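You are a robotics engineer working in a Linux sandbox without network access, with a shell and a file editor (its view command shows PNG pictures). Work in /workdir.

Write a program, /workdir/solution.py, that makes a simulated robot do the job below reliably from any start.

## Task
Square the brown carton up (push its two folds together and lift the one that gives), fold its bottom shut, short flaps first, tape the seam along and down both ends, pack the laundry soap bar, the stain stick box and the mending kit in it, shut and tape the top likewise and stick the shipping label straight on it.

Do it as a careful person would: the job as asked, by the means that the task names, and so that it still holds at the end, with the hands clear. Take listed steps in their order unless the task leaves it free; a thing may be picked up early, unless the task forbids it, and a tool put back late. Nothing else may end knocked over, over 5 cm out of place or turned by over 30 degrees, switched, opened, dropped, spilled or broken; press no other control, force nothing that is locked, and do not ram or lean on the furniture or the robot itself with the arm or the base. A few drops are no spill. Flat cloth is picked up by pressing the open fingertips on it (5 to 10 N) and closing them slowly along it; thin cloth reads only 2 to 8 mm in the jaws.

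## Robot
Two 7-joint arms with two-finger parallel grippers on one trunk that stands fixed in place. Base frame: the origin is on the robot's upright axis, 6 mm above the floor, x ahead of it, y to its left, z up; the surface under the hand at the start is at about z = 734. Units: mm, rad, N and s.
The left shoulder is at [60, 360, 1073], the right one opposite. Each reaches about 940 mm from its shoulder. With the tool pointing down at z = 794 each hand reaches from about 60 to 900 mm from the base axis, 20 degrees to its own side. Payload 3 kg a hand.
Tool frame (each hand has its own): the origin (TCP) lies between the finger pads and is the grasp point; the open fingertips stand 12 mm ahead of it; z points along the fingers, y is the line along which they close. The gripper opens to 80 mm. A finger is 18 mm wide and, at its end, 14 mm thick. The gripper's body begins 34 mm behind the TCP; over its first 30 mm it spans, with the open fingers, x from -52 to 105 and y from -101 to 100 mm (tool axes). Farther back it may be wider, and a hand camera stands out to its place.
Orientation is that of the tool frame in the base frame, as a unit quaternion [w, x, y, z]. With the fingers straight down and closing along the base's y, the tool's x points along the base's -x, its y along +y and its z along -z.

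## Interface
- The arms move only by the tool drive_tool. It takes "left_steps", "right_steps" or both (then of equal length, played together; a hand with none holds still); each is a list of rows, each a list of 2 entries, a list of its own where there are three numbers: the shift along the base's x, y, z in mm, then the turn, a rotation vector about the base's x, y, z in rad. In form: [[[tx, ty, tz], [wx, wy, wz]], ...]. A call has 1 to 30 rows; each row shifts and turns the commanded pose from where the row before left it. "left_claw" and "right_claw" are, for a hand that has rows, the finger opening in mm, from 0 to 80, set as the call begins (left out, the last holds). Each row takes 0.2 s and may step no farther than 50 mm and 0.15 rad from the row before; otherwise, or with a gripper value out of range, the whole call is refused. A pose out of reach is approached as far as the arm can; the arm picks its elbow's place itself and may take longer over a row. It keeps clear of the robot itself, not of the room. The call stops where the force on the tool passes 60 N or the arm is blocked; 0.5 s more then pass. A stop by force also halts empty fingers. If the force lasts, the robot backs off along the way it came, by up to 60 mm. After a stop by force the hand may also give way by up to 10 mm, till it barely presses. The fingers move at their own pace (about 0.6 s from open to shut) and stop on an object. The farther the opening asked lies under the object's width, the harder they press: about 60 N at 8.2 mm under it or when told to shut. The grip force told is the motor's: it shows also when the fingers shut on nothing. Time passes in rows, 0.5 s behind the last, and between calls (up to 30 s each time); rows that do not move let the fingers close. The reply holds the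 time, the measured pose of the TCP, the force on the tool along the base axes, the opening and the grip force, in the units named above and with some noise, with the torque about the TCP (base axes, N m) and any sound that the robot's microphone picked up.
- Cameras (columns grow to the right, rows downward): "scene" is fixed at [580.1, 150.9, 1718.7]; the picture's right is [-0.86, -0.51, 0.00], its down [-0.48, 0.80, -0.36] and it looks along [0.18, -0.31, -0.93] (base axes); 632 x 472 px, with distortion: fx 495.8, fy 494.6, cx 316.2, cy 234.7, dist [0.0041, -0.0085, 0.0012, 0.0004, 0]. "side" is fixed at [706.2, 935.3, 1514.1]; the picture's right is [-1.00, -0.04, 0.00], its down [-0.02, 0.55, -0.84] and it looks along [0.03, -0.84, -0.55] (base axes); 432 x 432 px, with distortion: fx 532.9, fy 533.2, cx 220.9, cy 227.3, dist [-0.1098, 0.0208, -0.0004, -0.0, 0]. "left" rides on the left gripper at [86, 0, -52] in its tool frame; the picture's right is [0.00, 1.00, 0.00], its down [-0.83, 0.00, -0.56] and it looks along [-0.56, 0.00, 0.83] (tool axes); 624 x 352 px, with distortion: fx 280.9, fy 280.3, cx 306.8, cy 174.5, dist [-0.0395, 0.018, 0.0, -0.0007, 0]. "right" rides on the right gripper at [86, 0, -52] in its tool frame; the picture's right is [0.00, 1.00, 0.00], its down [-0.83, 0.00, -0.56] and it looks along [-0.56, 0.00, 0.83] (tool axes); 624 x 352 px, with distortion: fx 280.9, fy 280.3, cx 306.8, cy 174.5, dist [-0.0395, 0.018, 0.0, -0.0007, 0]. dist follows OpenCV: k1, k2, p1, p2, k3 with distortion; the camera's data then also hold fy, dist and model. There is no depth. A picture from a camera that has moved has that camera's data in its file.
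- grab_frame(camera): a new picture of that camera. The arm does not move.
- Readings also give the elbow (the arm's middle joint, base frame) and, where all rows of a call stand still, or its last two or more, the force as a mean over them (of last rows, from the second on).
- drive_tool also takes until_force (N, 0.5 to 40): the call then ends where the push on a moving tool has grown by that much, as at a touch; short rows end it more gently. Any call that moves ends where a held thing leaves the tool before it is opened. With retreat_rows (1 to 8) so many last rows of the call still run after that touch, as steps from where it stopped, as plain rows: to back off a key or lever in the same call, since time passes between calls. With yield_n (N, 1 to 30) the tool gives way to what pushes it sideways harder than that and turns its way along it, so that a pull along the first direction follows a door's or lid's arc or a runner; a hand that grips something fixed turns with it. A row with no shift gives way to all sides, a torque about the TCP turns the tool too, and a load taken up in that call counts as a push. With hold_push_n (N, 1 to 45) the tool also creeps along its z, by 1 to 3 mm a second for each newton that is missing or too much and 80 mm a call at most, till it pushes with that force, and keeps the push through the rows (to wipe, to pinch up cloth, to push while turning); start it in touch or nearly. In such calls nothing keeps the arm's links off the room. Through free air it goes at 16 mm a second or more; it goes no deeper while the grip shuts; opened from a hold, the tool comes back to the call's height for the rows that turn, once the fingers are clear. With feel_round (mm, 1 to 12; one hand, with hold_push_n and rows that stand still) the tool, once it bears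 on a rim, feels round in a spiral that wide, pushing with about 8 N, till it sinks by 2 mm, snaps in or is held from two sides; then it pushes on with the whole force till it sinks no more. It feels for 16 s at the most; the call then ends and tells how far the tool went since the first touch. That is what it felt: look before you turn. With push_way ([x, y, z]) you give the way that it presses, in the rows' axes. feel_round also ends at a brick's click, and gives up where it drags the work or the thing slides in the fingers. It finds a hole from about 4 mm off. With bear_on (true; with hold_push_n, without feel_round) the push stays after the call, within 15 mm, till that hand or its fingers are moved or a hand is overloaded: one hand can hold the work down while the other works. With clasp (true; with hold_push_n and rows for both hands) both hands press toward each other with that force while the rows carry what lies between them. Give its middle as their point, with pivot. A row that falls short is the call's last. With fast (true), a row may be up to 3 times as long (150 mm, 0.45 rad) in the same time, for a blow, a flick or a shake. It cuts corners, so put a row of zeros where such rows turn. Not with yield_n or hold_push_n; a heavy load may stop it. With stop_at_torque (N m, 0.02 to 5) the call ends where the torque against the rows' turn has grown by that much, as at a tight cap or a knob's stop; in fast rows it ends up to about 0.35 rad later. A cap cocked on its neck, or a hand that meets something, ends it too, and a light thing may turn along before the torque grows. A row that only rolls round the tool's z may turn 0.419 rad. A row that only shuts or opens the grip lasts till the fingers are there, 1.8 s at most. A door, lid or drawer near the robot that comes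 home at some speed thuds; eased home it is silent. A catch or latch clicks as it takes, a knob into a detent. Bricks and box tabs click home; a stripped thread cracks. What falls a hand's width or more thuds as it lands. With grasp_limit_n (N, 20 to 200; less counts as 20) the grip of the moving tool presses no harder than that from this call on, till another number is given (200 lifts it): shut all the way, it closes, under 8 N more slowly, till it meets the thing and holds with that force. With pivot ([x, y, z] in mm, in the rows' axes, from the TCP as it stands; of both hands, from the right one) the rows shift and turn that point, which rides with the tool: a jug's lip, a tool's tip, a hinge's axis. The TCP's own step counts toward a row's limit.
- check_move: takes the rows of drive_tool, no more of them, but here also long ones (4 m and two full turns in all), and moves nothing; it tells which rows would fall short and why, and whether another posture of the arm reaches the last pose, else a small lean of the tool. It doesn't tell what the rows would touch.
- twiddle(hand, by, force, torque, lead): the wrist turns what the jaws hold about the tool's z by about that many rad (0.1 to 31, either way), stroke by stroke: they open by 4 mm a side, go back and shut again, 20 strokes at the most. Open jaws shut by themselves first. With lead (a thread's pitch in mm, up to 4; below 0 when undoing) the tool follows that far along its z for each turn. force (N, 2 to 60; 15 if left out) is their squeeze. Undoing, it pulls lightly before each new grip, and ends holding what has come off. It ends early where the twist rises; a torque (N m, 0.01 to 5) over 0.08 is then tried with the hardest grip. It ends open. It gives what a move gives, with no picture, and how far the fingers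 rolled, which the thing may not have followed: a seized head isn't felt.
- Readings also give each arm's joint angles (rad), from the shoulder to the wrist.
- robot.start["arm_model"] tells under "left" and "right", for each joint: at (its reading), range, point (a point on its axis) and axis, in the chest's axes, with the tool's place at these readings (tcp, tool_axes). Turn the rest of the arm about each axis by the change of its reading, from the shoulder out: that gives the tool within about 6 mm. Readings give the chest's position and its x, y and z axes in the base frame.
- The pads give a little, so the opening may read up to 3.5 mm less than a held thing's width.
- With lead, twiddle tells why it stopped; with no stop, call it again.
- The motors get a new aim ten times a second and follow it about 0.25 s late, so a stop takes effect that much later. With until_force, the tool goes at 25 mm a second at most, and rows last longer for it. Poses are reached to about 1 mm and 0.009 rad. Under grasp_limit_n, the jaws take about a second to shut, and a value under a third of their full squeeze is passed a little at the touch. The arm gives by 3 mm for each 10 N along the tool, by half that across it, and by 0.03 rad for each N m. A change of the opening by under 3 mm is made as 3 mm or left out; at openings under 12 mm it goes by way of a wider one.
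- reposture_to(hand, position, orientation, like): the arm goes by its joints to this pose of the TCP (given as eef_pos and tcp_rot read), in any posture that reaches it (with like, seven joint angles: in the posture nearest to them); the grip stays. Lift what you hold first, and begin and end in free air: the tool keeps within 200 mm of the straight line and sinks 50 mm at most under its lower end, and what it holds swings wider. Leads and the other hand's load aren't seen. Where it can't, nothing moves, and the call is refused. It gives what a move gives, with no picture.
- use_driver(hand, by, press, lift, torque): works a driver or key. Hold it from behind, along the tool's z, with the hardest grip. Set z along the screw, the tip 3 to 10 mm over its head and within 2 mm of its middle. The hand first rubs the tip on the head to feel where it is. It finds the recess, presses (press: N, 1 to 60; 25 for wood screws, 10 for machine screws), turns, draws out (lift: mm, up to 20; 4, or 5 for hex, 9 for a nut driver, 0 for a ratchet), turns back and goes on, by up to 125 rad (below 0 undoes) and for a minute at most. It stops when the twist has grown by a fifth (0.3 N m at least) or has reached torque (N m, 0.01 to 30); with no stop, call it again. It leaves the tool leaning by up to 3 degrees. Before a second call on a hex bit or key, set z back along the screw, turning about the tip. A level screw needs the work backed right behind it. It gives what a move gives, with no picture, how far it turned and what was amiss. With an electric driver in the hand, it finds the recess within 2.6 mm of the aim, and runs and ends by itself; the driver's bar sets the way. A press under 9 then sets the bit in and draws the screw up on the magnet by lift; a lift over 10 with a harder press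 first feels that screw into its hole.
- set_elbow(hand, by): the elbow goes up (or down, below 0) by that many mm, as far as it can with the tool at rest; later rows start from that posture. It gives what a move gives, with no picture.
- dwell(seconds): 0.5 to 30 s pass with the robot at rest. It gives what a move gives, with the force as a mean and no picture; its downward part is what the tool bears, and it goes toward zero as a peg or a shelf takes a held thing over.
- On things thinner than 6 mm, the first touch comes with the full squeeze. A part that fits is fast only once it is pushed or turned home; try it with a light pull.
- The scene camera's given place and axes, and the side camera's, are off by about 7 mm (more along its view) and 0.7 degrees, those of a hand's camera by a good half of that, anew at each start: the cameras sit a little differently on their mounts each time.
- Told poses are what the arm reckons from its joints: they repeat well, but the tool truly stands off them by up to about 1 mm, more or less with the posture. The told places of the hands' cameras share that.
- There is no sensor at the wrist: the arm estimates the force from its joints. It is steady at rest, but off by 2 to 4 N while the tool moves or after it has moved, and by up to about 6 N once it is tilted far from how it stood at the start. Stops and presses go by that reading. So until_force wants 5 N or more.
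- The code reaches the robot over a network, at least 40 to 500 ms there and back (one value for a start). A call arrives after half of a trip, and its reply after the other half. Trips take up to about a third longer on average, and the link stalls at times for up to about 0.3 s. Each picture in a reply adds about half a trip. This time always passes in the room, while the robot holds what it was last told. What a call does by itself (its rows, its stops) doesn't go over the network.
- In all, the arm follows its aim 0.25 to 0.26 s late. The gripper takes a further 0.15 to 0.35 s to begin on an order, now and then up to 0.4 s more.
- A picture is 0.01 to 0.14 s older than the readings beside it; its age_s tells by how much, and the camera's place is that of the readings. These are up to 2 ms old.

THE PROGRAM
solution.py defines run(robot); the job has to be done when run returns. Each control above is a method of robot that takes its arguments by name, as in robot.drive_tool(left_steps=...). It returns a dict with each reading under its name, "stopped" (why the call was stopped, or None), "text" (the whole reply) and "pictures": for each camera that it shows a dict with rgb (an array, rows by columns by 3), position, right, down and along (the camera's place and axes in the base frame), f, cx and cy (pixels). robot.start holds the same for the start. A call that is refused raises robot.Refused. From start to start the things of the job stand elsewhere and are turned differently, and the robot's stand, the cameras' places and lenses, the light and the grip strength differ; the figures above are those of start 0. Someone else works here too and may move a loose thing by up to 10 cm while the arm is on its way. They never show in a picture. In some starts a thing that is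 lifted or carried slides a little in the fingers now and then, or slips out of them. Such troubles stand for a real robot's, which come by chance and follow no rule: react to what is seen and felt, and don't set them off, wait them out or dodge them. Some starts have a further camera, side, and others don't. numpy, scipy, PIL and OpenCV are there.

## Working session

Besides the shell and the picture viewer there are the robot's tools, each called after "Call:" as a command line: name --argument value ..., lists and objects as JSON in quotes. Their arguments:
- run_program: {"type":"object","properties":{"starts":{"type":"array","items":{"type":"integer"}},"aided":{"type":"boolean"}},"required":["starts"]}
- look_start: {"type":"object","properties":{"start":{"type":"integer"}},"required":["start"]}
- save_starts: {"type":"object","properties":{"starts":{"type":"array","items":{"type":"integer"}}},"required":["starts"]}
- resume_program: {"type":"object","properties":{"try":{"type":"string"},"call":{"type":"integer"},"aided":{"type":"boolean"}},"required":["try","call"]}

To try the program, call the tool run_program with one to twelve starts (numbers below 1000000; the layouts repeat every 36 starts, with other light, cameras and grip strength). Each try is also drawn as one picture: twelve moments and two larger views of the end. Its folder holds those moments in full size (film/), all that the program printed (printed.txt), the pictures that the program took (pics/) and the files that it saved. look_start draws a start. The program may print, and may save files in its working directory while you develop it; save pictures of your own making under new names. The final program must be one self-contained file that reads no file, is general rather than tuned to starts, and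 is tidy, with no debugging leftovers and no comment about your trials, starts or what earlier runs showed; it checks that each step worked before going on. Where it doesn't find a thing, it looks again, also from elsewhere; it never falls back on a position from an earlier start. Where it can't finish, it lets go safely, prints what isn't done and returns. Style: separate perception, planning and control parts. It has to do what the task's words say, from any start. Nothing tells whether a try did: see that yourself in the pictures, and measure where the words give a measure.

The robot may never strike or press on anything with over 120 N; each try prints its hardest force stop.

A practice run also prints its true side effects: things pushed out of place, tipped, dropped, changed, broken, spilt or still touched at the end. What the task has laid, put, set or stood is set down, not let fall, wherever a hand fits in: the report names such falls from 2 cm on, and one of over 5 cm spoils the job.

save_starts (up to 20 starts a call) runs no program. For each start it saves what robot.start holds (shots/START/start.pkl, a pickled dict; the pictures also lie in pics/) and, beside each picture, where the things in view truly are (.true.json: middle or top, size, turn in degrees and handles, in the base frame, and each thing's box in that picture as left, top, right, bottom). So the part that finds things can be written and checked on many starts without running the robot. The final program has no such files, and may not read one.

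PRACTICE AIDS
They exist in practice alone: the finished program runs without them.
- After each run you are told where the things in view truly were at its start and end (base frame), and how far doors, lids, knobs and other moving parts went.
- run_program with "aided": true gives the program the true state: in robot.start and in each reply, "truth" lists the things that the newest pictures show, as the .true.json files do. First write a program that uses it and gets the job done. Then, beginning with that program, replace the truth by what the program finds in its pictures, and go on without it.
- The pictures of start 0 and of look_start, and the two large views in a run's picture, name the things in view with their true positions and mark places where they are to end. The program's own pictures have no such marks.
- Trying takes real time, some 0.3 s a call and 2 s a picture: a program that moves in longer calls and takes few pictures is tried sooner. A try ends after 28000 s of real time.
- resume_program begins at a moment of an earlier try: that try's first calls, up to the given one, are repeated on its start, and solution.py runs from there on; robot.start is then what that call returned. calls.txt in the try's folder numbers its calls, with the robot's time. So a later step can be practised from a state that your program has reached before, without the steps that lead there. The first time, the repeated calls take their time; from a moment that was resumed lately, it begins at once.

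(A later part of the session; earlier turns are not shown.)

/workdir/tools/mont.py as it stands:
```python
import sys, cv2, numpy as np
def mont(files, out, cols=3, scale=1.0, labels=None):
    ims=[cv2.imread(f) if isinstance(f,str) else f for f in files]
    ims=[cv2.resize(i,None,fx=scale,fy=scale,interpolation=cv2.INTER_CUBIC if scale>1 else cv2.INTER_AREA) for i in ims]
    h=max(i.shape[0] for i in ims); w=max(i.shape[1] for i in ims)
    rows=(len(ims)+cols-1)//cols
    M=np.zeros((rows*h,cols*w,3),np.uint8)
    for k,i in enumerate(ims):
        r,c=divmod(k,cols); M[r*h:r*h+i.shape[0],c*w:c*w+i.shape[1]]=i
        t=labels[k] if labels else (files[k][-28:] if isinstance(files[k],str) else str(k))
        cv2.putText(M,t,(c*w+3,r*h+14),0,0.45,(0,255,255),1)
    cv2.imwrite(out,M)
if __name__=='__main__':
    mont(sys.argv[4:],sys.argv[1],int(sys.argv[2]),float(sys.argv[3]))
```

Call:
run_program --starts '[2075,2076,2077,2078,2079,2080,2081,2082,2083,2084,2085,2086]'

```text
start 2075: the program ran to its end; ended at 1308 s after 622 calls; force stops 0; side effects: none; picture: runs/125_start2075/film.png
truly, at the start (base frame, mm): brown carton middle [722.0, -29.0, 749.0], turned -89.0 degrees; laundry soap bar middle [685.0, 180.0, 764.0], turned 99.0 degrees; brown carton inside top [677.0, -30.0, 836.0], turned -89.0 degrees; stain stick box middle [727.0, 282.0, 765.0], turned 25.0 degrees; mending kit middle [770.0, 171.0, 761.0], turned -107.0 degrees; shipping label middle [902.0, 271.0, 822.0], turned -90.0 degrees; brown carton back bottom flap middle [631.0, -201.0, 759.0], turned to 0.0 degrees (shut 90.0, open 0.0); brown carton right bottom flap middle [636.0, -236.0, 752.0], turned to -0.0 degrees (shut 90.0, open 0.0); brown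 carton back wall middle [725.0, -199.0, 759.0], turned to 178.0 degrees (shut 90.0, open 0.0); brown carton back top flap middle [819.0, -198.0, 759.0], turned to 0.0 degrees (shut 90.0, open 0.0); brown carton front bottom flap middle [628.0, -31.0, 749.0], turned to 0.0 degrees (shut 90.0, open 0.0); brown carton left bottom flap middle [631.0, 4.0, 756.0], turned to 0.0 degrees (shut 90.0, open 0.0); brown carton left wall middle [721.0, 6.0, 756.0], turned to 2.0 degrees (shut 90.0, open 0.0); brown carton front top flap middle [816.0, -28.0, 749.0], turned to 0.0 degrees (shut 90.0, open 0.0); brown carton left top flap middle [811.0, 7.0, 756.0], turned to 0.0 degrees (shut 90.0, open 0.0); blue tape gun middle [871.0, -404.0, 776.0], turned -10.0 degrees
truly, at the end (base frame, mm): brown carton middle [734.0, -4.0, 800.0], turned -14.0 degrees; laundry soap bar middle [738.0, -106.0, 770.0], turned -103.0 degrees; brown carton inside top [714.0, -89.0, 755.0], turned -14.0 degrees; stain stick box middle [685.0, -109.0, 771.0], turned -105.0 degrees; mending kit middle [715.0, -125.0, 802.0], turned -102.0 degrees; shipping label middle [723.0, -47.0, 852.0], turned -105.0 degrees
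truly, parts that move: brown carton back bottom flap turns from 90 (shut) to 0 (open) degrees: 0 at the start, 0 to 90.3 on the way, 90 at the end; brown carton right bottom flap turns from 90 (shut) to 0 (open) degrees: -0 at the start, -0 to 151.1 on the way, 89.7 at the end; brown carton back wall turns from 90 (shut) to 0 (open) degrees: 178 at the start, 45 to 178 on the way, 92.2 at the end; brown carton back top flap turns from 90 (shut) to 0 (open) degrees: 0 at the start, -0.5 to 90.4 on the way, 90.2 at the end; brown carton front bottom flap turns from 90 (shut) to 0 (open) degrees: 0 at the start, 0 to 90.3 on the way, 90 at the end; brown carton left bottom flap turns from 90 (shut) to 0 (open) degrees: 0 at the start, 0 to 151.4 on the way, 89.7 at the end; brown carton left wall turns from 90 (shut) to 0 (open) degrees: 2 at the start, 2 to 135 on the way, 87.8 at the end; brown carton front top flap turns from 90 (shut) to 0 (open) degrees: 0 at the start, 0 to 90.3 on the way, 90.2 at the end

start 2076: the program ran to its end; ended at 1356 s after 499 calls; force stops 0; side effects: none; picture: runs/125_start2076/film.png
truly, at the start (base frame, mm): brown carton middle [571.0, -205.0, 744.0], turned -93.0 degrees; laundry soap bar middle [557.0, -5.0, 759.0], turned -17.0 degrees; brown carton inside top [527.0, -202.0, 831.0], turned -93.0 degrees; stain stick box middle [544.0, 100.0, 760.0], turned 17.0 degrees; mending kit middle [665.0, 39.0, 756.0], turned -92.0 degrees; shipping label middle [750.0, 14.0, 817.0], turned -87.0 degrees; label feeder middle [776.0, 15.0, 780.0], turned -87.0 degrees; brown carton back wall middle [561.0, -374.0, 754.0], turned to 178.0 degrees (shut 90.0, open 0.0); brown carton back top flap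 middle [655.0, -380.0, 754.0], turned to 0.0 degrees (shut 90.0, open 0.0); brown carton right wall middle [559.0, -410.0, 747.0], turned to 2.0 degrees (shut 90.0, open 0.0); brown carton right top flap middle [649.0, -415.0, 747.0], turned to -0.0 degrees (shut 90.0, open 0.0); brown carton back bottom flap middle [468.0, -369.0, 754.0], turned to 0.0 degrees (shut 90.0, open 0.0); brown carton right bottom flap middle [469.0, -404.0, 747.0], turned to -0.0 degrees (shut 90.0, open 0.0); brown carton front top flap middle [665.0, -210.0, 744.0], turned to 0.0 degrees (shut 90.0, open 0.0); brown carton left wall middle [573.0, -170.0, 751.0], turned to 2.0 degrees (shut 90.0, open 0.0); brown carton left top flap middle [663.0, -175.0, 751.0], turned to 0.0 degrees (shut 90.0, open 0.0)
truly, at the end (base frame, mm): brown carton middle [718.0, -82.0, 795.0], turned -10.0 degrees; laundry soap bar middle [682.0, -175.0, 765.0], turned -99.0 degrees; brown carton inside top [704.0, -167.0, 750.0], turned -10.0 degrees; stain stick box middle [727.0, -200.0, 766.0], turned 84.0 degrees; mending kit middle [696.0, -200.0, 797.0], turned 83.0 degrees; shipping label middle [711.0, -122.0, 847.0], turned -99.0 degrees
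truly, parts that move: brown carton back wall turns from 90 (shut) to 0 (open) degrees: 178 at the start, 45 to 178 on the way, 92.2 at the end; brown carton back top flap turns from 90 (shut) to 0 (open) degrees: 0 at the start, -0.2 to 90.3 on the way, 90.2 at the end; brown carton right wall turns from 90 (shut) to 0 (open) degrees: 2 at the start, 2 to 135 on the way, 87.8 at the end; brown carton right top flap turns from 90 (shut) to 0 (open) degrees: -0 at the start, -0 to 150.6 on the way, 90.5 at the end; brown carton back bottom flap turns from 90 (shut) to 0 (open) degrees: 0 at the start, -0.2 to 90.3 on the way, 90 at the end; brown carton right bottom flap turns from 90 (shut) to 0 (open) degrees: -0 at the start, -0 to 152.5 on the way, 89.7 at the end; brown carton front top flap turns from 90 (shut) to 0 (open) degrees: 0 at the start, -0.1 to 90.4 on the way, 90.2 at the end; brown carton left wall turns from 90 (shut) to 0 (open) degrees: 2 at the start, 2 to 135 on the way, 87.8 at the end

start 2077: the program ran to its end; ended at 1366 s after 633 calls; force stops 0; side effects: none; picture: runs/125_start2077/film.png
truly, at the start (base frame, mm): brown carton middle [630.0, 7.0, 740.0], turned -85.0 degrees; laundry soap bar middle [494.0, 198.0, 756.0], turned 176.0 degrees; brown carton inside top [586.0, 3.0, 827.0], turned -85.0 degrees; stain stick box middle [582.0, 286.0, 757.0], turned 175.0 degrees; mending kit middle [612.0, 192.0, 753.0], turned -120.0 degrees; shipping label middle [766.0, 282.0, 814.0], turned -67.0 degrees; brown carton back wall middle [646.0, -162.0, 750.0], turned to 178.0 degrees (shut 90.0, open 0.0); brown carton back top flap middle [739.0, -153.0, 750.0], turned to 0.0 degrees (shut 90.0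, open 0.0); brown carton right wall middle [649.0, -197.0, 743.0], turned to 2.0 degrees (shut 90.0, open 0.0); brown carton back bottom flap middle [553.0, -171.0, 750.0], turned to 0.0 degrees (shut 90.0, open 0.0); brown carton right bottom flap middle [560.0, -205.0, 743.0], turned to -0.0 degrees (shut 90.0, open 0.0); brown carton front top flap middle [724.0, 16.0, 740.0], turned to 0.0 degrees (shut 90.0, open 0.0); brown carton left wall middle [627.0, 42.0, 747.0], turned to 2.0 degrees (shut 90.0, open 0.0); brown carton left top flap middle [717.0, 50.0, 747.0], turned to 0.0 degrees (shut 90.0, open 0.0); brown carton front bottom flap middle [537.0, -2.0, 740.0], turned to 0.0 degrees (shut 90.0, open 0.0); blue tape gun middle [674.0, -357.0, 768.0], turned 30.0 degrees
truly, at the end (base frame, mm): brown carton middle [627.0, 132.0, 791.0], turned 1.0 degrees; laundry soap bar middle [657.0, 35.0, 762.0], turned 88.0 degrees; brown carton inside top [627.0, 46.0, 746.0], turned 1.0 degrees; stain stick box middle [608.0, 15.0, 762.0], turned 92.0 degrees; mending kit middle [638.0, 10.0, 794.0], turned 92.0 degrees; shipping label middle [626.0, 94.0, 844.0], turned -88.0 degrees
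truly, parts that move: brown carton back wall turns from 90 (shut) to 0 (open) degrees: 178 at the start, 45 to 178 on the way, 91.9 at the end; brown carton back top flap turns from 90 (shut) to 0 (open) degrees: 0 at the start, -0.3 to 90.4 on the way, 90.3 at the end; brown carton right wall turns from 90 (shut) to 0 (open) degrees: 2 at the start, 2 to 135 on the way, 88.1 at the end; brown carton back bottom flap turns from 90 (shut) to 0 (open) degrees: 0 at the start, 0 to 90.3 on the way, 90 at the end; brown carton right bottom flap turns from 90 (shut) to 0 (open) degrees: -0 at the start, -0 to 151.8 on the way, 89.7 at the end; brown carton front top flap turns from 90 (shut) to 0 (open) degrees: 0 at the start, 0 to 90.3 on the way, 90.2 at the end; brown carton left wall turns from 90 (shut) to 0 (open) degrees: 2 at the start, 2 to 135 on the way, 88.1 at the end; brown carton left top flap turns from 90 (shut) to 0 (open) degrees: 0 at the start, 0 to 145.6 on the way, 90 at the end

start 2078: the program ran to its end; ended at 1130 s after 520 calls; force stops 0; side effects: none; picture: runs/125_start2078/film.png
truly, at the start (base frame, mm): brown carton middle [672.0, -69.0, 745.0], turned -99.0 degrees; laundry soap bar middle [589.0, 137.0, 760.0], turned -122.0 degrees; brown carton inside top [628.0, -63.0, 832.0], turned -99.0 degrees; stain stick box middle [619.0, 234.0, 761.0], turned -3.0 degrees; mending kit middle [777.0, 165.0, 757.0], turned -111.0 degrees; shipping label middle [870.0, 145.0, 818.0], turned -96.0 degrees; brown carton back bottom flap middle [553.0, -223.0, 755.0], turned to 0.0 degrees (shut 90.0, open 0.0); brown carton back wall middle [646.0, -237.0, 755.0], turned to 178.0 degrees (shut 90.0, open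 0.0); brown carton back top flap middle [738.0, -252.0, 755.0], turned to 0.0 degrees (shut 90.0, open 0.0); brown carton front bottom flap middle [579.0, -55.0, 745.0], turned to 0.0 degrees (shut 90.0, open 0.0); brown carton left bottom flap middle [588.0, -21.0, 752.0], turned to 0.0 degrees (shut 90.0, open 0.0); brown carton left wall middle [677.0, -35.0, 752.0], turned to 2.0 degrees (shut 90.0, open 0.0); brown carton front top flap middle [764.0, -84.0, 745.0], turned to 0.0 degrees (shut 90.0, open 0.0); blue tape gun middle [727.0, -460.0, 772.0], turned 2.0 degrees; brown carton left top flap middle [766.0, -49.0, 752.0], turned to 0.0 degrees (shut 90.0, open 0.0); label feeder middle [896.0, 143.0, 781.0], turned -96.0 degrees
truly, at the end (base frame, mm): brown carton middle [711.0, 13.0, 796.0], turned -10.0 degrees; laundry soap bar middle [714.0, -88.0, 766.0], turned -99.0 degrees; brown carton inside top [696.0, -72.0, 751.0], turned -10.0 degrees; stain stick box middle [664.0, -95.0, 767.0], turned -100.0 degrees; mending kit middle [691.0, -109.0, 798.0], turned -101.0 degrees; shipping label middle [698.0, -25.0, 848.0], turned -100.0 degrees
truly, parts that move: brown carton back bottom flap turns from 90 (shut) to 0 (open) degrees: 0 at the start, 0 to 90.3 on the way, 90 at the end; brown carton back wall turns from 90 (shut) to 0 (open) degrees: 178 at the start, 45 to 178 on the way, 88.6 at the end; brown carton back top flap turns from 90 (shut) to 0 (open) degrees: 0 at the start, -0.7 to 90.4 on the way, 90.2 at the end; brown carton front bottom flap turns from 90 (shut) to 0 (open) degrees: 0 at the start, -0.1 to 90.4 on the way, 90 at the end; brown carton left bottom flap turns from 90 (shut) to 0 (open) degrees: 0 at the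 start, 0 to 151 on the way, 89.7 at the end; brown carton left wall turns from 90 (shut) to 0 (open) degrees: 2 at the start, 2 to 135 on the way, 91.4 at the end; brown carton front top flap turns from 90 (shut) to 0 (open) degrees: 0 at the start, 0 to 90.3 on the way, 90.2 at the end; brown carton left top flap turns from 90 (shut) to 0 (open) degrees: 0 at the start, 0 to 151.7 on the way, 90.9 at the end

start 2079: the program ran to its end; ended at 1289 s after 566 calls; force stops 0; side effects: none; picture: runs/125_start2079/film.png
truly, at the start (base frame, mm): brown carton middle [697.0, -184.0, 743.0], turned -102.0 degrees; laundry soap bar middle [598.0, 45.0, 758.0], turned -77.0 degrees; brown carton inside top [654.0, -174.0, 830.0], turned -102.0 degrees; stain stick box middle [773.0, -9.0, 759.0], turned 173.0 degrees; mending kit middle [715.0, 87.0, 755.0], turned -87.0 degrees; shipping label middle [846.0, 103.0, 817.0], turned -77.0 degrees; brown carton back bottom flap middle [569.0, -329.0, 753.0], turned to 0.0 degrees (shut 90.0, open 0.0); brown carton right bottom flap middle [565.0, -365.0, 746.0], turned to -0.0 degrees (shut 90.0, open 0.0); brown carton back wall middle [661.0, -350.0, 753.0], turned to 178.0 degrees (shut 90.0, open 0.0); brown carton right wall middle [653.0, -384.0, 746.0], turned to 2.0 degrees (shut 90.0, open 0.0); brown carton front bottom flap middle [606.0, -164.0, 743.0], turned to 0.0 degrees (shut 90.0, open 0.0); brown carton left bottom flap middle [617.0, -130.0, 750.0], turned to 0.0 degrees (shut 90.0, open 0.0); label feeder middle [871.0, 109.0, 779.0], turned -77.0 degrees; brown carton back top flap middle [752.0, -370.0, 753.0], turned to 0.0 degrees (shut 90.0, open 0.0); brown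 carton right top flap middle [741.0, -403.0, 746.0], turned to -0.0 degrees (shut 90.0, open 0.0); brown carton left wall middle [705.0, -150.0, 750.0], turned to 2.0 degrees (shut 90.0, open 0.0)
truly, at the end (base frame, mm): brown carton middle [704.0, -6.0, 794.0], turned -9.0 degrees; laundry soap bar middle [715.0, -106.0, 764.0], turned 82.0 degrees; brown carton inside top [690.0, -92.0, 749.0], turned -9.0 degrees; stain stick box middle [666.0, -116.0, 765.0], turned -98.0 degrees; mending kit middle [683.0, -127.0, 797.0], turned 83.0 degrees; shipping label middle [689.0, -45.0, 846.0], turned -99.0 degrees
truly, parts that move: brown carton back bottom flap turns from 90 (shut) to 0 (open) degrees: 0 at the start, -0.4 to 90.3 on the way, 90 at the end; brown carton right bottom flap turns from 90 (shut) to 0 (open) degrees: -0 at the start, -0 to 150.8 on the way, 89.7 at the end; brown carton back wall turns from 90 (shut) to 0 (open) degrees: 178 at the start, 45 to 178 on the way, 92.1 at the end; brown carton right wall turns from 90 (shut) to 0 (open) degrees: 2 at the start, 2 to 135 on the way, 87.9 at the end; brown carton front bottom flap turns from 90 (shut) to 0 (open) degrees: 0 at the start, -0.1 to 90.3 on the way, 90 at the end; brown carton left bottom flap turns from 90 (shut) to 0 (open) degrees: 0 at the start, 0 to 150.4 on the way, 89.7 at the end; brown carton back top flap turns from 90 (shut) to 0 (open) degrees: 0 at the start, -1.3 to 90.3 on the way, 90.2 at the end; brown carton right top flap turns from 90 (shut) to 0 (open) degrees: -0 at the start, -0 to 149.3 on the way, 90 at the end
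Stopped: the shipping label was not found. Not done: stick the label on; put the tape gun back.

start 2080: the program ran to its end; ended at 1334 s after 506 calls; force stops 0; side effects: none; picture: runs/125_start2080/film.png
truly, at the start (base frame, mm): brown carton middle [724.0, -103.0, 747.0], turned -95.0 degrees; laundry soap bar middle [517.0, 73.0, 762.0], turned 4.0 degrees; brown carton inside top [679.0, -99.0, 834.0], turned -95.0 degrees; stain stick box middle [634.0, 93.0, 763.0], turned -5.0 degrees; mending kit middle [662.0, 188.0, 759.0], turned 94.0 degrees; shipping label middle [800.0, 126.0, 821.0], turned -101.0 degrees; label feeder middle [826.0, 121.0, 783.0], turned -101.0 degrees; brown carton back bottom flap middle [615.0, -263.0, 757.0], turned to 0.0 degrees (shut 90.0, open 0.0); brown carton left bottom flap middle [637.0, -60.0, 754.0], turned to 0.0 degrees (shut 90.0, open 0.0); brown carton right bottom flap middle [616.0, -299.0, 750.0], turned to -0.0 degrees (shut 90.0, open 0.0); brown carton left wall middle [727.0, -68.0, 754.0], turned to 2.0 degrees (shut 90.0, open 0.0); brown carton front bottom flap middle [630.0, -94.0, 747.0], turned to 0.0 degrees (shut 90.0, open 0.0); brown carton back wall middle [708.0, -272.0, 757.0], turned to 178.0 degrees (shut 90.0, open 0.0); brown carton right wall middle [705.0, -307.0, 750.0], turned to 2.0 degrees (shut 90.0, open 0.0); brown carton left top flap middle [817.0, -76.0, 754.0], turned to 0.0 degrees (shut 90.0, open 0.0)
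truly, at the end (base frame, mm): brown carton middle [698.0, 23.0, 798.0], turned -10.0 degrees; laundry soap bar middle [707.0, -79.0, 768.0], turned 81.0 degrees; brown carton inside top [682.0, -62.0, 753.0], turned -10.0 degrees; stain stick box middle [656.0, -87.0, 769.0], turned -100.0 degrees; mending kit middle [687.0, -100.0, 800.0], turned 82.0 degrees; shipping label middle [692.0, -17.0, 850.0], turned -99.0 degrees
truly, parts that move: brown carton back bottom flap turns from 90 (shut) to 0 (open) degrees: 0 at the start, -0.1 to 90.3 on the way, 90 at the end; brown carton left bottom flap turns from 90 (shut) to 0 (open) degrees: 0 at the start, 0 to 153 on the way, 89.7 at the end; brown carton right bottom flap turns from 90 (shut) to 0 (open) degrees: -0 at the start, -0 to 152.6 on the way, 89.7 at the end; brown carton left wall turns from 90 (shut) to 0 (open) degrees: 2 at the start, 2 to 135 on the way, 87.9 at the end; brown carton front bottom flap turns from 90 (shut) to 0 (open) degrees: 0 at the start, 0 to 90.3 on the way, 90 at the end; brown carton back wall turns from 90 (shut) to 0 (open) degrees: 178 at the start, 45 to 178 on the way, 92.1 at the end; brown carton right wall turns from 90 (shut) to 0 (open) degrees: 2 at the start, 2 to 135 on the way, 87.9 at the end; brown carton left top flap turns from 90 (shut) to 0 (open) degrees: 0 at the start, 0 to 149.3 on the way, 89.9 at the end

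start 2081: the program ran to its end; ended at 1235 s after 556 calls; force stops 0; side effects: none; picture: runs/125_start2081/film.png
truly, at the start (base frame, mm): brown carton middle [700.0, -164.0, 735.0], turned -97.0 degrees; laundry soap bar middle [525.0, 24.0, 750.0], turned 167.0 degrees; brown carton inside top [655.0, -158.0, 822.0], turned -97.0 degrees; stain stick box middle [600.0, 136.0, 751.0], turned 51.0 degrees; mending kit middle [702.0, 60.0, 747.0], turned -116.0 degrees; shipping label middle [837.0, 80.0, 808.0], turned -71.0 degrees; brown carton back bottom flap middle [585.0, -320.0, 745.0], turned to 0.0 degrees (shut 90.0, open 0.0); brown carton front bottom flap middle [607.0, -152.0, 735.0], turned to 0.0 degrees (shut 90.0, open 0.0); brown carton left bottom flap middle [615.0, -117.0, 742.0], turned to 0.0 degrees (shut 90.0, open 0.0); brown carton right bottom flap middle [585.0, -356.0, 738.0], turned to -0.0 degrees (shut 90.0, open 0.0); brown carton back wall middle [678.0, -332.0, 745.0], turned to 178.0 degrees (shut 90.0, open 0.0); brown carton left wall middle [704.0, -129.0, 742.0], turned to 2.0 degrees (shut 90.0, open 0.0); brown carton right wall middle [674.0, -367.0, 738.0], turned to 2.0 degrees (shut 90.0, open 0.0); brown carton back top flap middle [772.0, -344.0, 745.0], turned to 0.0 degrees (shut 90.0, open 0.0); brown carton front top flap middle [793.0, -175.0, 735.0], turned to 0.0 degrees (shut 90.0, open 0.0); brown carton left top flap middle [793.0, -140.0, 742.0], turned to 0.0 degrees (shut 90.0, open 0.0)
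truly, at the end (base frame, mm): brown carton middle [720.0, -73.0, 786.0], turned -15.0 degrees; laundry soap bar middle [675.0, -163.0, 756.0], turned -104.0 degrees; brown carton inside top [697.0, -157.0, 741.0], turned -15.0 degrees; stain stick box middle [716.0, -190.0, 757.0], turned 76.0 degrees; mending kit middle [685.0, -190.0, 788.0], turned 76.0 degrees; shipping label middle [709.0, -115.0, 839.0], turned -105.0 degrees
truly, parts that move: brown carton back bottom flap turns from 90 (shut) to 0 (open) degrees: 0 at the start, -0.5 to 90.3 on the way, 90 at the end; brown carton front bottom flap turns from 90 (shut) to 0 (open) degrees: 0 at the start, -1.5 to 90.3 on the way, 90 at the end; brown carton left bottom flap turns from 90 (shut) to 0 (open) degrees: 0 at the start, 0 to 149.1 on the way, 89.7 at the end; brown carton right bottom flap turns from 90 (shut) to 0 (open) degrees: -0 at the start, -0 to 150.4 on the way, 89.7 at the end; brown carton back wall turns from 90 (shut) to 0 (open) degrees: 178 at the start, 45 to 178 on the way, 92.2 at the end; brown carton left wall turns from 90 (shut) to 0 (open) degrees: 2 at the start, 2 to 135 on the way, 87.8 at the end; brown carton right wall turns from 90 (shut) to 0 (open) degrees: 2 at the start, 2 to 135 on the way, 87.8 at the end; brown carton back top flap turns from 90 (shut) to 0 (open) degrees: 0 at the start, 0 to 90.3 on the way, 90.2 at the end

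start 2082: the program ran to its end; ended at 1332 s after 612 calls; force stops 0; side effects: pc label is still touched; picture: runs/125_start2082/film.png
truly, at the start (base frame, mm): brown carton middle [711.0, -152.0, 733.0], turned -92.0 degrees; laundry soap bar middle [844.0, 24.0, 748.0], turned -6.0 degrees; brown carton inside top [667.0, -150.0, 820.0], turned -92.0 degrees; stain stick box middle [646.0, 148.0, 749.0], turned -60.0 degrees; mending kit middle [747.0, 41.0, 745.0], turned -99.0 degrees; shipping label middle [923.0, 127.0, 806.0], turned -78.0 degrees; brown carton back bottom flap middle [613.0, -319.0, 743.0], turned to 0.0 degrees (shut 90.0, open 0.0); brown carton right bottom flap middle [616.0, -354.0, 736.0], turned to -0.0 degrees (shut 90.0, open 0.0); brown carton back wall middle [707.0, -321.0, 743.0], turned to 178.0 degrees (shut 90.0, open 0.0); brown carton front bottom flap middle [618.0, -149.0, 733.0], turned to 0.0 degrees (shut 90.0, open 0.0); brown carton left bottom flap middle [622.0, -114.0, 740.0], turned to 0.0 degrees (shut 90.0, open 0.0); brown carton right wall middle [706.0, -357.0, 736.0], turned to 2.0 degrees (shut 90.0, open 0.0); brown carton left wall middle [712.0, -117.0, 740.0], turned to 2.0 degrees (shut 90.0, open 0.0); brown carton back top flap middle [801.0, -324.0, 743.0], turned to 0.0 degrees (shut 90.0, open 0.0); brown carton right top flap middle [796.0, -359.0, 736.0], turned to -0.0 degrees (shut 90.0, open 0.0); brown carton front top flap middle [805.0, -154.0, 733.0], turned to 0.0 degrees (shut 90.0, open 0.0)
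truly, at the end (base frame, mm): brown carton middle [686.0, -157.0, 783.0], turned 171.0 degrees; laundry soap bar middle [673.0, -82.0, 754.0], turned 82.0 degrees; brown carton inside top [700.0, -71.0, 739.0], turned 171.0 degrees; stain stick box middle [721.0, -104.0, 755.0], turned -100.0 degrees; mending kit middle [686.0, -105.0, 786.0], turned 83.0 degrees; shipping label middle [389.0, 420.0, 1006.0], turned 0.0 degrees
truly, parts that move: brown carton back bottom flap turns from 90 (shut) to 0 (open) degrees: 0 at the start, -0.4 to 90.3 on the way, 90 at the end; brown carton right bottom flap turns from 90 (shut) to 0 (open) degrees: -0 at the start, -0 to 152.3 on the way, 89.7 at the end; brown carton back wall turns from 90 (shut) to 0 (open) degrees: 178 at the start, 45 to 178 on the way, 92.2 at the end; brown carton front bottom flap turns from 90 (shut) to 0 (open) degrees: 0 at the start, 0 to 90.3 on the way, 90 at the end; brown carton left bottom flap turns from 90 (shut) to 0 (open) degrees: 0 at the start, 0 to 153.5 on the way, 89.7 at the end; brown carton right wall turns from 90 (shut) to 0 (open) degrees: 2 at the start, 2 to 135 on the way, 87.8 at the end; brown carton left wall turns from 90 (shut) to 0 (open) degrees: 2 at the start, 2 to 135 on the way, 87.8 at the end; brown carton back top flap turns from 90 (shut) to 0 (open) degrees: 0 at the start, -0.1 to 90.4 on the way, 90.3 at the end
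Stopped: the shipping label was not found. Not done: stick the label on; put the tape gun back.

start 2083: the program ran to its end; ended at 1339 s after 586 calls; force stops 0; side effects: none; picture: runs/125_start2083/film.png
truly, at the start (base frame, mm): brown carton middle [528.0, -252.0, 745.0], turned -76.0 degrees; laundry soap bar middle [588.0, -69.0, 761.0], turned -5.0 degrees; brown carton inside top [485.0, -263.0, 832.0], turned -76.0 degrees; stain stick box middle [530.0, 29.0, 762.0], turned -50.0 degrees; mending kit middle [633.0, 20.0, 758.0], turned -83.0 degrees; shipping label middle [723.0, -15.0, 819.0], turned -98.0 degrees; brown carton back bottom flap middle [480.0, -440.0, 755.0], turned to 0.0 degrees (shut 90.0, open 0.0); brown carton back wall middle [571.0, -416.0, 755.0], turned to 178.0 degrees (shut 90.0, open 0.0); brown carton back top flap middle [662.0, -393.0, 755.0], turned to 0.0 degrees (shut 90.0, open 0.0); brown carton front bottom flap middle [438.0, -275.0, 745.0], turned to 0.0 degrees (shut 90.0, open 0.0); brown carton left bottom flap middle [433.0, -240.0, 752.0], turned to 0.0 degrees (shut 90.0, open 0.0); brown carton left wall middle [520.0, -218.0, 752.0], turned to 2.0 degrees (shut 90.0, open 0.0); brown carton front top flap middle [619.0, -229.0, 745.0], turned to 0.0 degrees (shut 90.0, open 0.0); brown carton left top flap middle [607.0, -195.0, 752.0], turned to 0.0 degrees (shut 90.0, open 0.0); blue tape gun middle [561.0, -684.0, 773.0], turned -7.0 degrees; label feeder middle [749.0, -19.0, 781.0], turned -98.0 degrees
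truly, at the end (base frame, mm): brown carton middle [637.0, -267.0, 796.0], turned 160.0 degrees; laundry soap bar middle [636.0, -196.0, 767.0], turned 71.0 degrees; brown carton inside top [667.0, -186.0, 752.0], turned 160.0 degrees; stain stick box middle [679.0, -221.0, 767.0], turned 71.0 degrees; mending kit middle [647.0, -216.0, 799.0], turned 72.0 degrees; shipping label middle [676.0, -143.0, 849.0], turned -109.0 degrees; blue tape gun middle [565.0, -685.0, 773.0], turned -7.0 degrees
truly, parts that move: brown carton back bottom flap turns from 90 (shut) to 0 (open) degrees: 0 at the start, -0.3 to 90.4 on the way, 90 at the end; brown carton back wall turns from 90 (shut) to 0 (open) degrees: 178 at the start, 45 to 178 on the way, 92.1 at the end; brown carton back top flap turns from 90 (shut) to 0 (open) degrees: 0 at the start, -0.1 to 90.3 on the way, 90.2 at the end; brown carton front bottom flap turns from 90 (shut) to 0 (open) degrees: 0 at the start, 0 to 90.3 on the way, 90 at the end; brown carton left bottom flap turns from 90 (shut) to 0 (open) degrees: 0 at the start, 0 to 152.4 on the way, 89.7 at the end; brown carton left wall turns from 90 (shut) to 0 (open) degrees: 2 at the start, 2 to 135 on the way, 87.9 at the end; brown carton front top flap turns from 90 (shut) to 0 (open) degrees: 0 at the start, -0.5 to 90.3 on the way, 90.2 at the end; brown carton left top flap turns from 90 (shut) to 0 (open) degrees: 0 at the start, 0 to 150.1 on the way, 90 at the end

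start 2084: the program ran to its end; ended at 1351 s after 601 calls; force stops 0; side effects: none; picture: runs/125_start2084/film.png
truly, at the start (base frame, mm): brown carton middle [676.0, -125.0, 743.0], turned -88.0 degrees; laundry soap bar middle [586.0, 95.0, 758.0], turned 59.0 degrees; brown carton inside top [632.0, -127.0, 830.0], turned -88.0 degrees; stain stick box middle [613.0, 233.0, 759.0], turned 38.0 degrees; mending kit middle [719.0, 127.0, 755.0], turned -109.0 degrees; shipping label middle [872.0, 177.0, 816.0], turned -120.0 degrees; brown carton front bottom flap middle [582.0, -128.0, 743.0], turned to 0.0 degrees (shut 90.0, open 0.0); brown carton left bottom flap middle [585.0, -93.0, 750.0], turned to 0.0 degrees (shut 90.0, open 0.0); brown carton back bottom flap middle [589.0, -298.0, 753.0], turned to 0.0 degrees (shut 90.0, open 0.0); brown carton left wall middle [675.0, -90.0, 750.0], turned to 2.0 degrees (shut 90.0, open 0.0); brown carton back wall middle [683.0, -295.0, 753.0], turned to 178.0 degrees (shut 90.0, open 0.0); brown carton left top flap middle [765.0, -86.0, 750.0], turned to 0.0 degrees (shut 90.0, open 0.0); brown carton front top flap middle [770.0, -121.0, 743.0], turned to 0.0 degrees (shut 90.0, open 0.0); brown carton back top flap middle [776.0, -291.0, 753.0], turned to 0.0 degrees (shut 90.0, open 0.0); blue tape gun middle [728.0, -505.0, 770.0], turned 8.0 degrees
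truly, at the end (base frame, mm): brown carton middle [683.0, -174.0, 794.0], turned 170.0 degrees; laundry soap bar middle [715.0, -100.0, 764.0], turned -99.0 degrees; brown carton inside top [699.0, -89.0, 749.0], turned 170.0 degrees; stain stick box middle [664.0, -108.0, 765.0], turned 82.0 degrees; mending kit middle [694.0, -121.0, 796.0], turned 82.0 degrees; shipping label middle [702.0, -44.0, 846.0], turned -100.0 degrees
truly, parts that move: brown carton front bottom flap turns from 90 (shut) to 0 (open) degrees: 0 at the start, -0.2 to 90.3 on the way, 90 at the end; brown carton left bottom flap turns from 90 (shut) to 0 (open) degrees: 0 at the start, 0 to 150.3 on the way, 89.7 at the end; brown carton back bottom flap turns from 90 (shut) to 0 (open) degrees: 0 at the start, -0.5 to 90.3 on the way, 90 at the end; brown carton left wall turns from 90 (shut) to 0 (open) degrees: 2 at the start, 2 to 135 on the way, 87.8 at the end; brown carton back wall turns from 90 (shut) to 0 (open) degrees: 178 at the start, 45 to 178 on the way, 92.2 at the end; brown carton left top flap turns from 90 (shut) to 0 (open) degrees: 0 at the start, 0 to 152.1 on the way, 91.1 at the end; brown carton front top flap turns from 90 (shut) to 0 (open) degrees: 0 at the start, -0.1 to 90.3 on the way, 90.2 at the end; brown carton back top flap turns from 90 (shut) to 0 (open) degrees: 0 at the start, -0.5 to 90.3 on the way, 90.2 at the end

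start 2085: the program ran to its end; ended at 1498 s after 667 calls; force stops 0; side effects: none; picture: runs/125_start2085/film.png
truly, at the start (base frame, mm): brown carton middle [562.0, -158.0, 740.0], turned -85.0 degrees; laundry soap bar middle [545.0, 27.0, 756.0], turned 19.0 degrees; brown carton inside top [518.0, -162.0, 827.0], turned -85.0 degrees; stain stick box middle [531.0, 114.0, 757.0], turned 163.0 degrees; mending kit middle [725.0, 34.0, 753.0], turned -87.0 degrees; shipping label middle [842.0, 82.0, 814.0], turned -95.0 degrees; brown carton back wall middle [578.0, -327.0, 750.0], turned to 178.0 degrees (shut 90.0, open 0.0); brown carton back top flap middle [672.0, -318.0, 750.0], turned to 0.0 degrees (shut 90.0, open 0.0); brown carton right wall middle [582.0, -362.0, 743.0], turned to 2.0 degrees (shut 90.0, open 0.0); brown carton right top flap middle [671.0, -353.0, 743.0], turned to -0.0 degrees (shut 90.0, open 0.0); brown carton back bottom flap middle [485.0, -336.0, 750.0], turned to 0.0 degrees (shut 90.0, open 0.0); brown carton right bottom flap middle [492.0, -370.0, 743.0], turned to -0.0 degrees (shut 90.0, open 0.0); brown carton front top flap middle [655.0, -149.0, 740.0], turned to 0.0 degrees (shut 90.0, open 0.0); brown carton left wall middle [559.0, -123.0, 747.0], turned to 2.0 degrees (shut 90.0, open 0.0); brown carton left top flap middle [648.0, -114.0, 747.0], turned to 0.0 degrees (shut 90.0, open 0.0); brown carton front bottom flap middle [469.0, -167.0, 740.0], turned to 0.0 degrees (shut 90.0, open 0.0)
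truly, at the end (base frame, mm): brown carton middle [725.0, -32.0, 791.0], turned -15.0 degrees; laundry soap bar middle [681.0, -123.0, 762.0], turned 76.0 degrees; brown carton inside top [703.0, -116.0, 746.0], turned -15.0 degrees; stain stick box middle [721.0, -150.0, 762.0], turned -104.0 degrees; mending kit middle [691.0, -152.0, 794.0], turned 77.0 degrees; shipping label middle [714.0, -71.0, 844.0], turned -104.0 degrees; blue tape gun middle [662.0, -605.0, 768.0], turned 6.0 degrees
truly, parts that move: brown carton back wall turns from 90 (shut) to 0 (open) degrees: 178 at the start, 45 to 178 on the way, 92.2 at the end; brown carton back top flap turns from 90 (shut) to 0 (open) degrees: 0 at the start, -0.7 to 90.4 on the way, 90.2 at the end; brown carton right wall turns from 90 (shut) to 0 (open) degrees: 2 at the start, 2 to 135 on the way, 87.8 at the end; brown carton right top flap turns from 90 (shut) to 0 (open) degrees: -0 at the start, -0 to 150.2 on the way, 90 at the end; brown carton back bottom flap turns from 90 (shut) to 0 (open) degrees: 0 at the start, 0 to 90.3 on the way, 90 at the end; brown carton right bottom flap turns from 90 (shut) to 0 (open) degrees: -0 at the start, -0 to 151.3 on the way, 89.7 at the end; brown carton front top flap turns from 90 (shut) to 0 (open) degrees: 0 at the start, 0 to 90.4 on the way, 90.2 at the end; brown carton left wall turns from 90 (shut) to 0 (open) degrees: 2 at the start, 2 to 135 on the way, 87.8 at the end

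start 2086: the program ran to its end; ended at 1330 s after 570 calls; force stops 0; side effects: none; picture: runs/125_start2086/film.png
truly, at the start (base frame, mm): brown carton middle [663.0, -71.0, 735.0], turned -74.0 degrees; laundry soap bar middle [528.0, 94.0, 751.0], turned 172.0 degrees; brown carton inside top [620.0, -83.0, 822.0], turned -74.0 degrees; stain stick box middle [508.0, 173.0, 752.0], turned 2.0 degrees; mending kit middle [644.0, 178.0, 748.0], turned -53.0 degrees; shipping label middle [748.0, 177.0, 809.0], turned -82.0 degrees; brown carton front bottom flap middle [573.0, -96.0, 735.0], turned to 0.0 degrees (shut 90.0, open 0.0); brown carton left bottom flap middle [567.0, -61.0, 742.0], turned to 0.0 degrees (shut 90.0, open 0.0); brown carton back bottom flap middle [619.0, -260.0, 745.0], turned to 0.0 degrees (shut 90.0, open 0.0); brown carton left wall middle [654.0, -37.0, 742.0], turned to 2.0 degrees (shut 90.0, open 0.0); brown carton back wall middle [709.0, -234.0, 745.0], turned to 178.0 degrees (shut 90.0, open 0.0); brown carton right bottom flap middle [632.0, -292.0, 738.0], turned to -0.0 degrees (shut 90.0, open 0.0); label feeder middle [773.0, 181.0, 771.0], turned -82.0 degrees; brown carton right wall middle [719.0, -268.0, 738.0], turned to 2.0 degrees (shut 90.0, open 0.0); brown carton front top flap middle [754.0, -45.0, 735.0], turned to 0.0 degrees (shut 90.0, open 0.0); brown carton left top flap middle [740.0, -12.0, 742.0], turned to 0.0 degrees (shut 90.0, open 0.0)
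truly, at the end (base frame, mm): brown carton middle [707.0, 10.0, 786.0], turned -10.0 degrees; laundry soap bar middle [671.0, -83.0, 757.0], turned 81.0 degrees; brown carton inside top [692.0, -75.0, 742.0], turned -10.0 degrees; stain stick box middle [714.0, -109.0, 757.0], turned -99.0 degrees; mending kit middle [683.0, -111.0, 789.0], turned 81.0 degrees; shipping label middle [700.0, -33.0, 839.0], turned -99.0 degrees
truly, parts that move: brown carton front bottom flap turns from 90 (shut) to 0 (open) degrees: 0 at the start, 0 to 90.3 on the way, 90 at the end; brown carton left bottom flap turns from 90 (shut) to 0 (open) degrees: 0 at the start, 0 to 152.6 on the way, 89.7 at the end; brown carton back bottom flap turns from 90 (shut) to 0 (open) degrees: 0 at the start, 0 to 90.3 on the way, 90 at the end; brown carton left wall turns from 90 (shut) to 0 (open) degrees: 2 at the start, 2 to 135 on the way, 87.9 at the end; brown carton back wall turns from 90 (shut) to 0 (open) degrees: 178 at the start, 45 to 178 on the way, 92.1 at the end; brown carton right bottom flap turns from 90 (shut) to 0 (open) degrees: -0 at the start, -0 to 152.6 on the way, 89.7 at the end; brown carton right wall turns from 90 (shut) to 0 (open) degrees: 2 at the start, 2 to 135 on the way, 87.9 at the end; brown carton front top flap turns from 90 (shut) to 0 (open) degrees: 0 at the start, 0 to 90.3 on the way, 90.3 at the end
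```

```bash
cd /workdir && sed -n 556,592p src/10_vision.py; ls runs/125_start2079/pics/*.png | sort -t/ -k4 -n | tail -14 | xargs -n1 basename | paste -sd' '; ls runs/125_start2082/pics/*.png | sort -t/ -k4 -n | tail -14 | xargs -n1 basename| paste -sd' '; ./py tools/mont.py /tmp/m.png 3 .7 $(ls runs/125_start2079/pics/*.png | sort -t/ -k4 -n | tail -12); ./py tools/mont.py /tmp/n.png 3 .7 $(ls runs/125_start2082/pics/*.png | sort -t/ -k4 -n | tail -12)
```

```text
def morph(image, operation, width):
    return cv2.morphologyEx(np.float32(image), operation, cv2.getStructuringElement(cv2.MORPH_ELLIPSE, (width, width)))


def patches(mask, grid):
    """The grid's points in each solid patch of the mask, the largest patch first."""
    count, labels = cv2.connectedComponents(np.uint8(morph(morph(mask, cv2.MORPH_CLOSE, 7), cv2.MORPH_OPEN, 9)))
    return sorted((grid[labels == label] for label in range(1, count)), key=len, reverse=True)


def seen_in_carton(name, view, carton):
    """Where a view into the open carton shows that good: points 2 mm apart, in the carton's frame.

    The boxes differ from the card by their hue, which pales under glare; the soap differs by being a sharply bright
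    patch of its own shape.
    """
    def shaped_like_soap(points):
        short, long = sorted(cv2.minAreaRect(np.float32(points[:, :2]))[1])
        return 26 < short < 60 and 56 < long < 110 and 4 * len(points) > .85 * short * long

    grid = np.stack(np.meshgrid(np.arange(-120, 121, 2.), np.arange(-90, 91, 2.), [42]), -1)[:, :, 0]
    red, green, blue = np.moveaxis(np.log(view.at(view.rgb, carton(grid)) + .03), -1, 0)
    tints = {STICK: green - red, KIT: np.minimum(blue, red + .3) - green}
    if name == SOAP:
        warm = (morph(np.maximum(*tints.values()) > .1, cv2.MORPH_CLOSE, 15) == 0) & (grid[..., 1] < 56)
        found = [patch for level in np.median(red) + np.arange(.55, 1.5, .05)
                 for patch in patches(warm & (red > level), grid) if shaped_like_soap(patch)]
        found = [patch for patch in found if np.linalg.norm(found[-1].mean(0) - patch.mean(0)) < 8][:-3]
    else:
        pale = (tints[name] > -.04) & (tints[name] == np.maximum(*tints.values()))
        found = [patch[:, :3] for patch in patches(pale, np.dstack([grid, tints[name]]))
                 if len(patch) > 250 and np.sum(patch[:, 3] > .06) > 30]
    return found[0] if found else grid[0, :0]
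565_left.png 566_right.png 569_right.png 574_right.png 578_left.png 586_right.png 592_right.png 596_right.png 601_left.png 604_left.png 608_left.png 611_left.png 614_left.png 617_left.png
613_left.png 614_right.png 617_right.png 621_right.png 625_left.png 634_right.png 641_right.png 644_right.png 648_left.png 651_left.png 654_left.png 657_left.png 660_left.png 664_left.png
```

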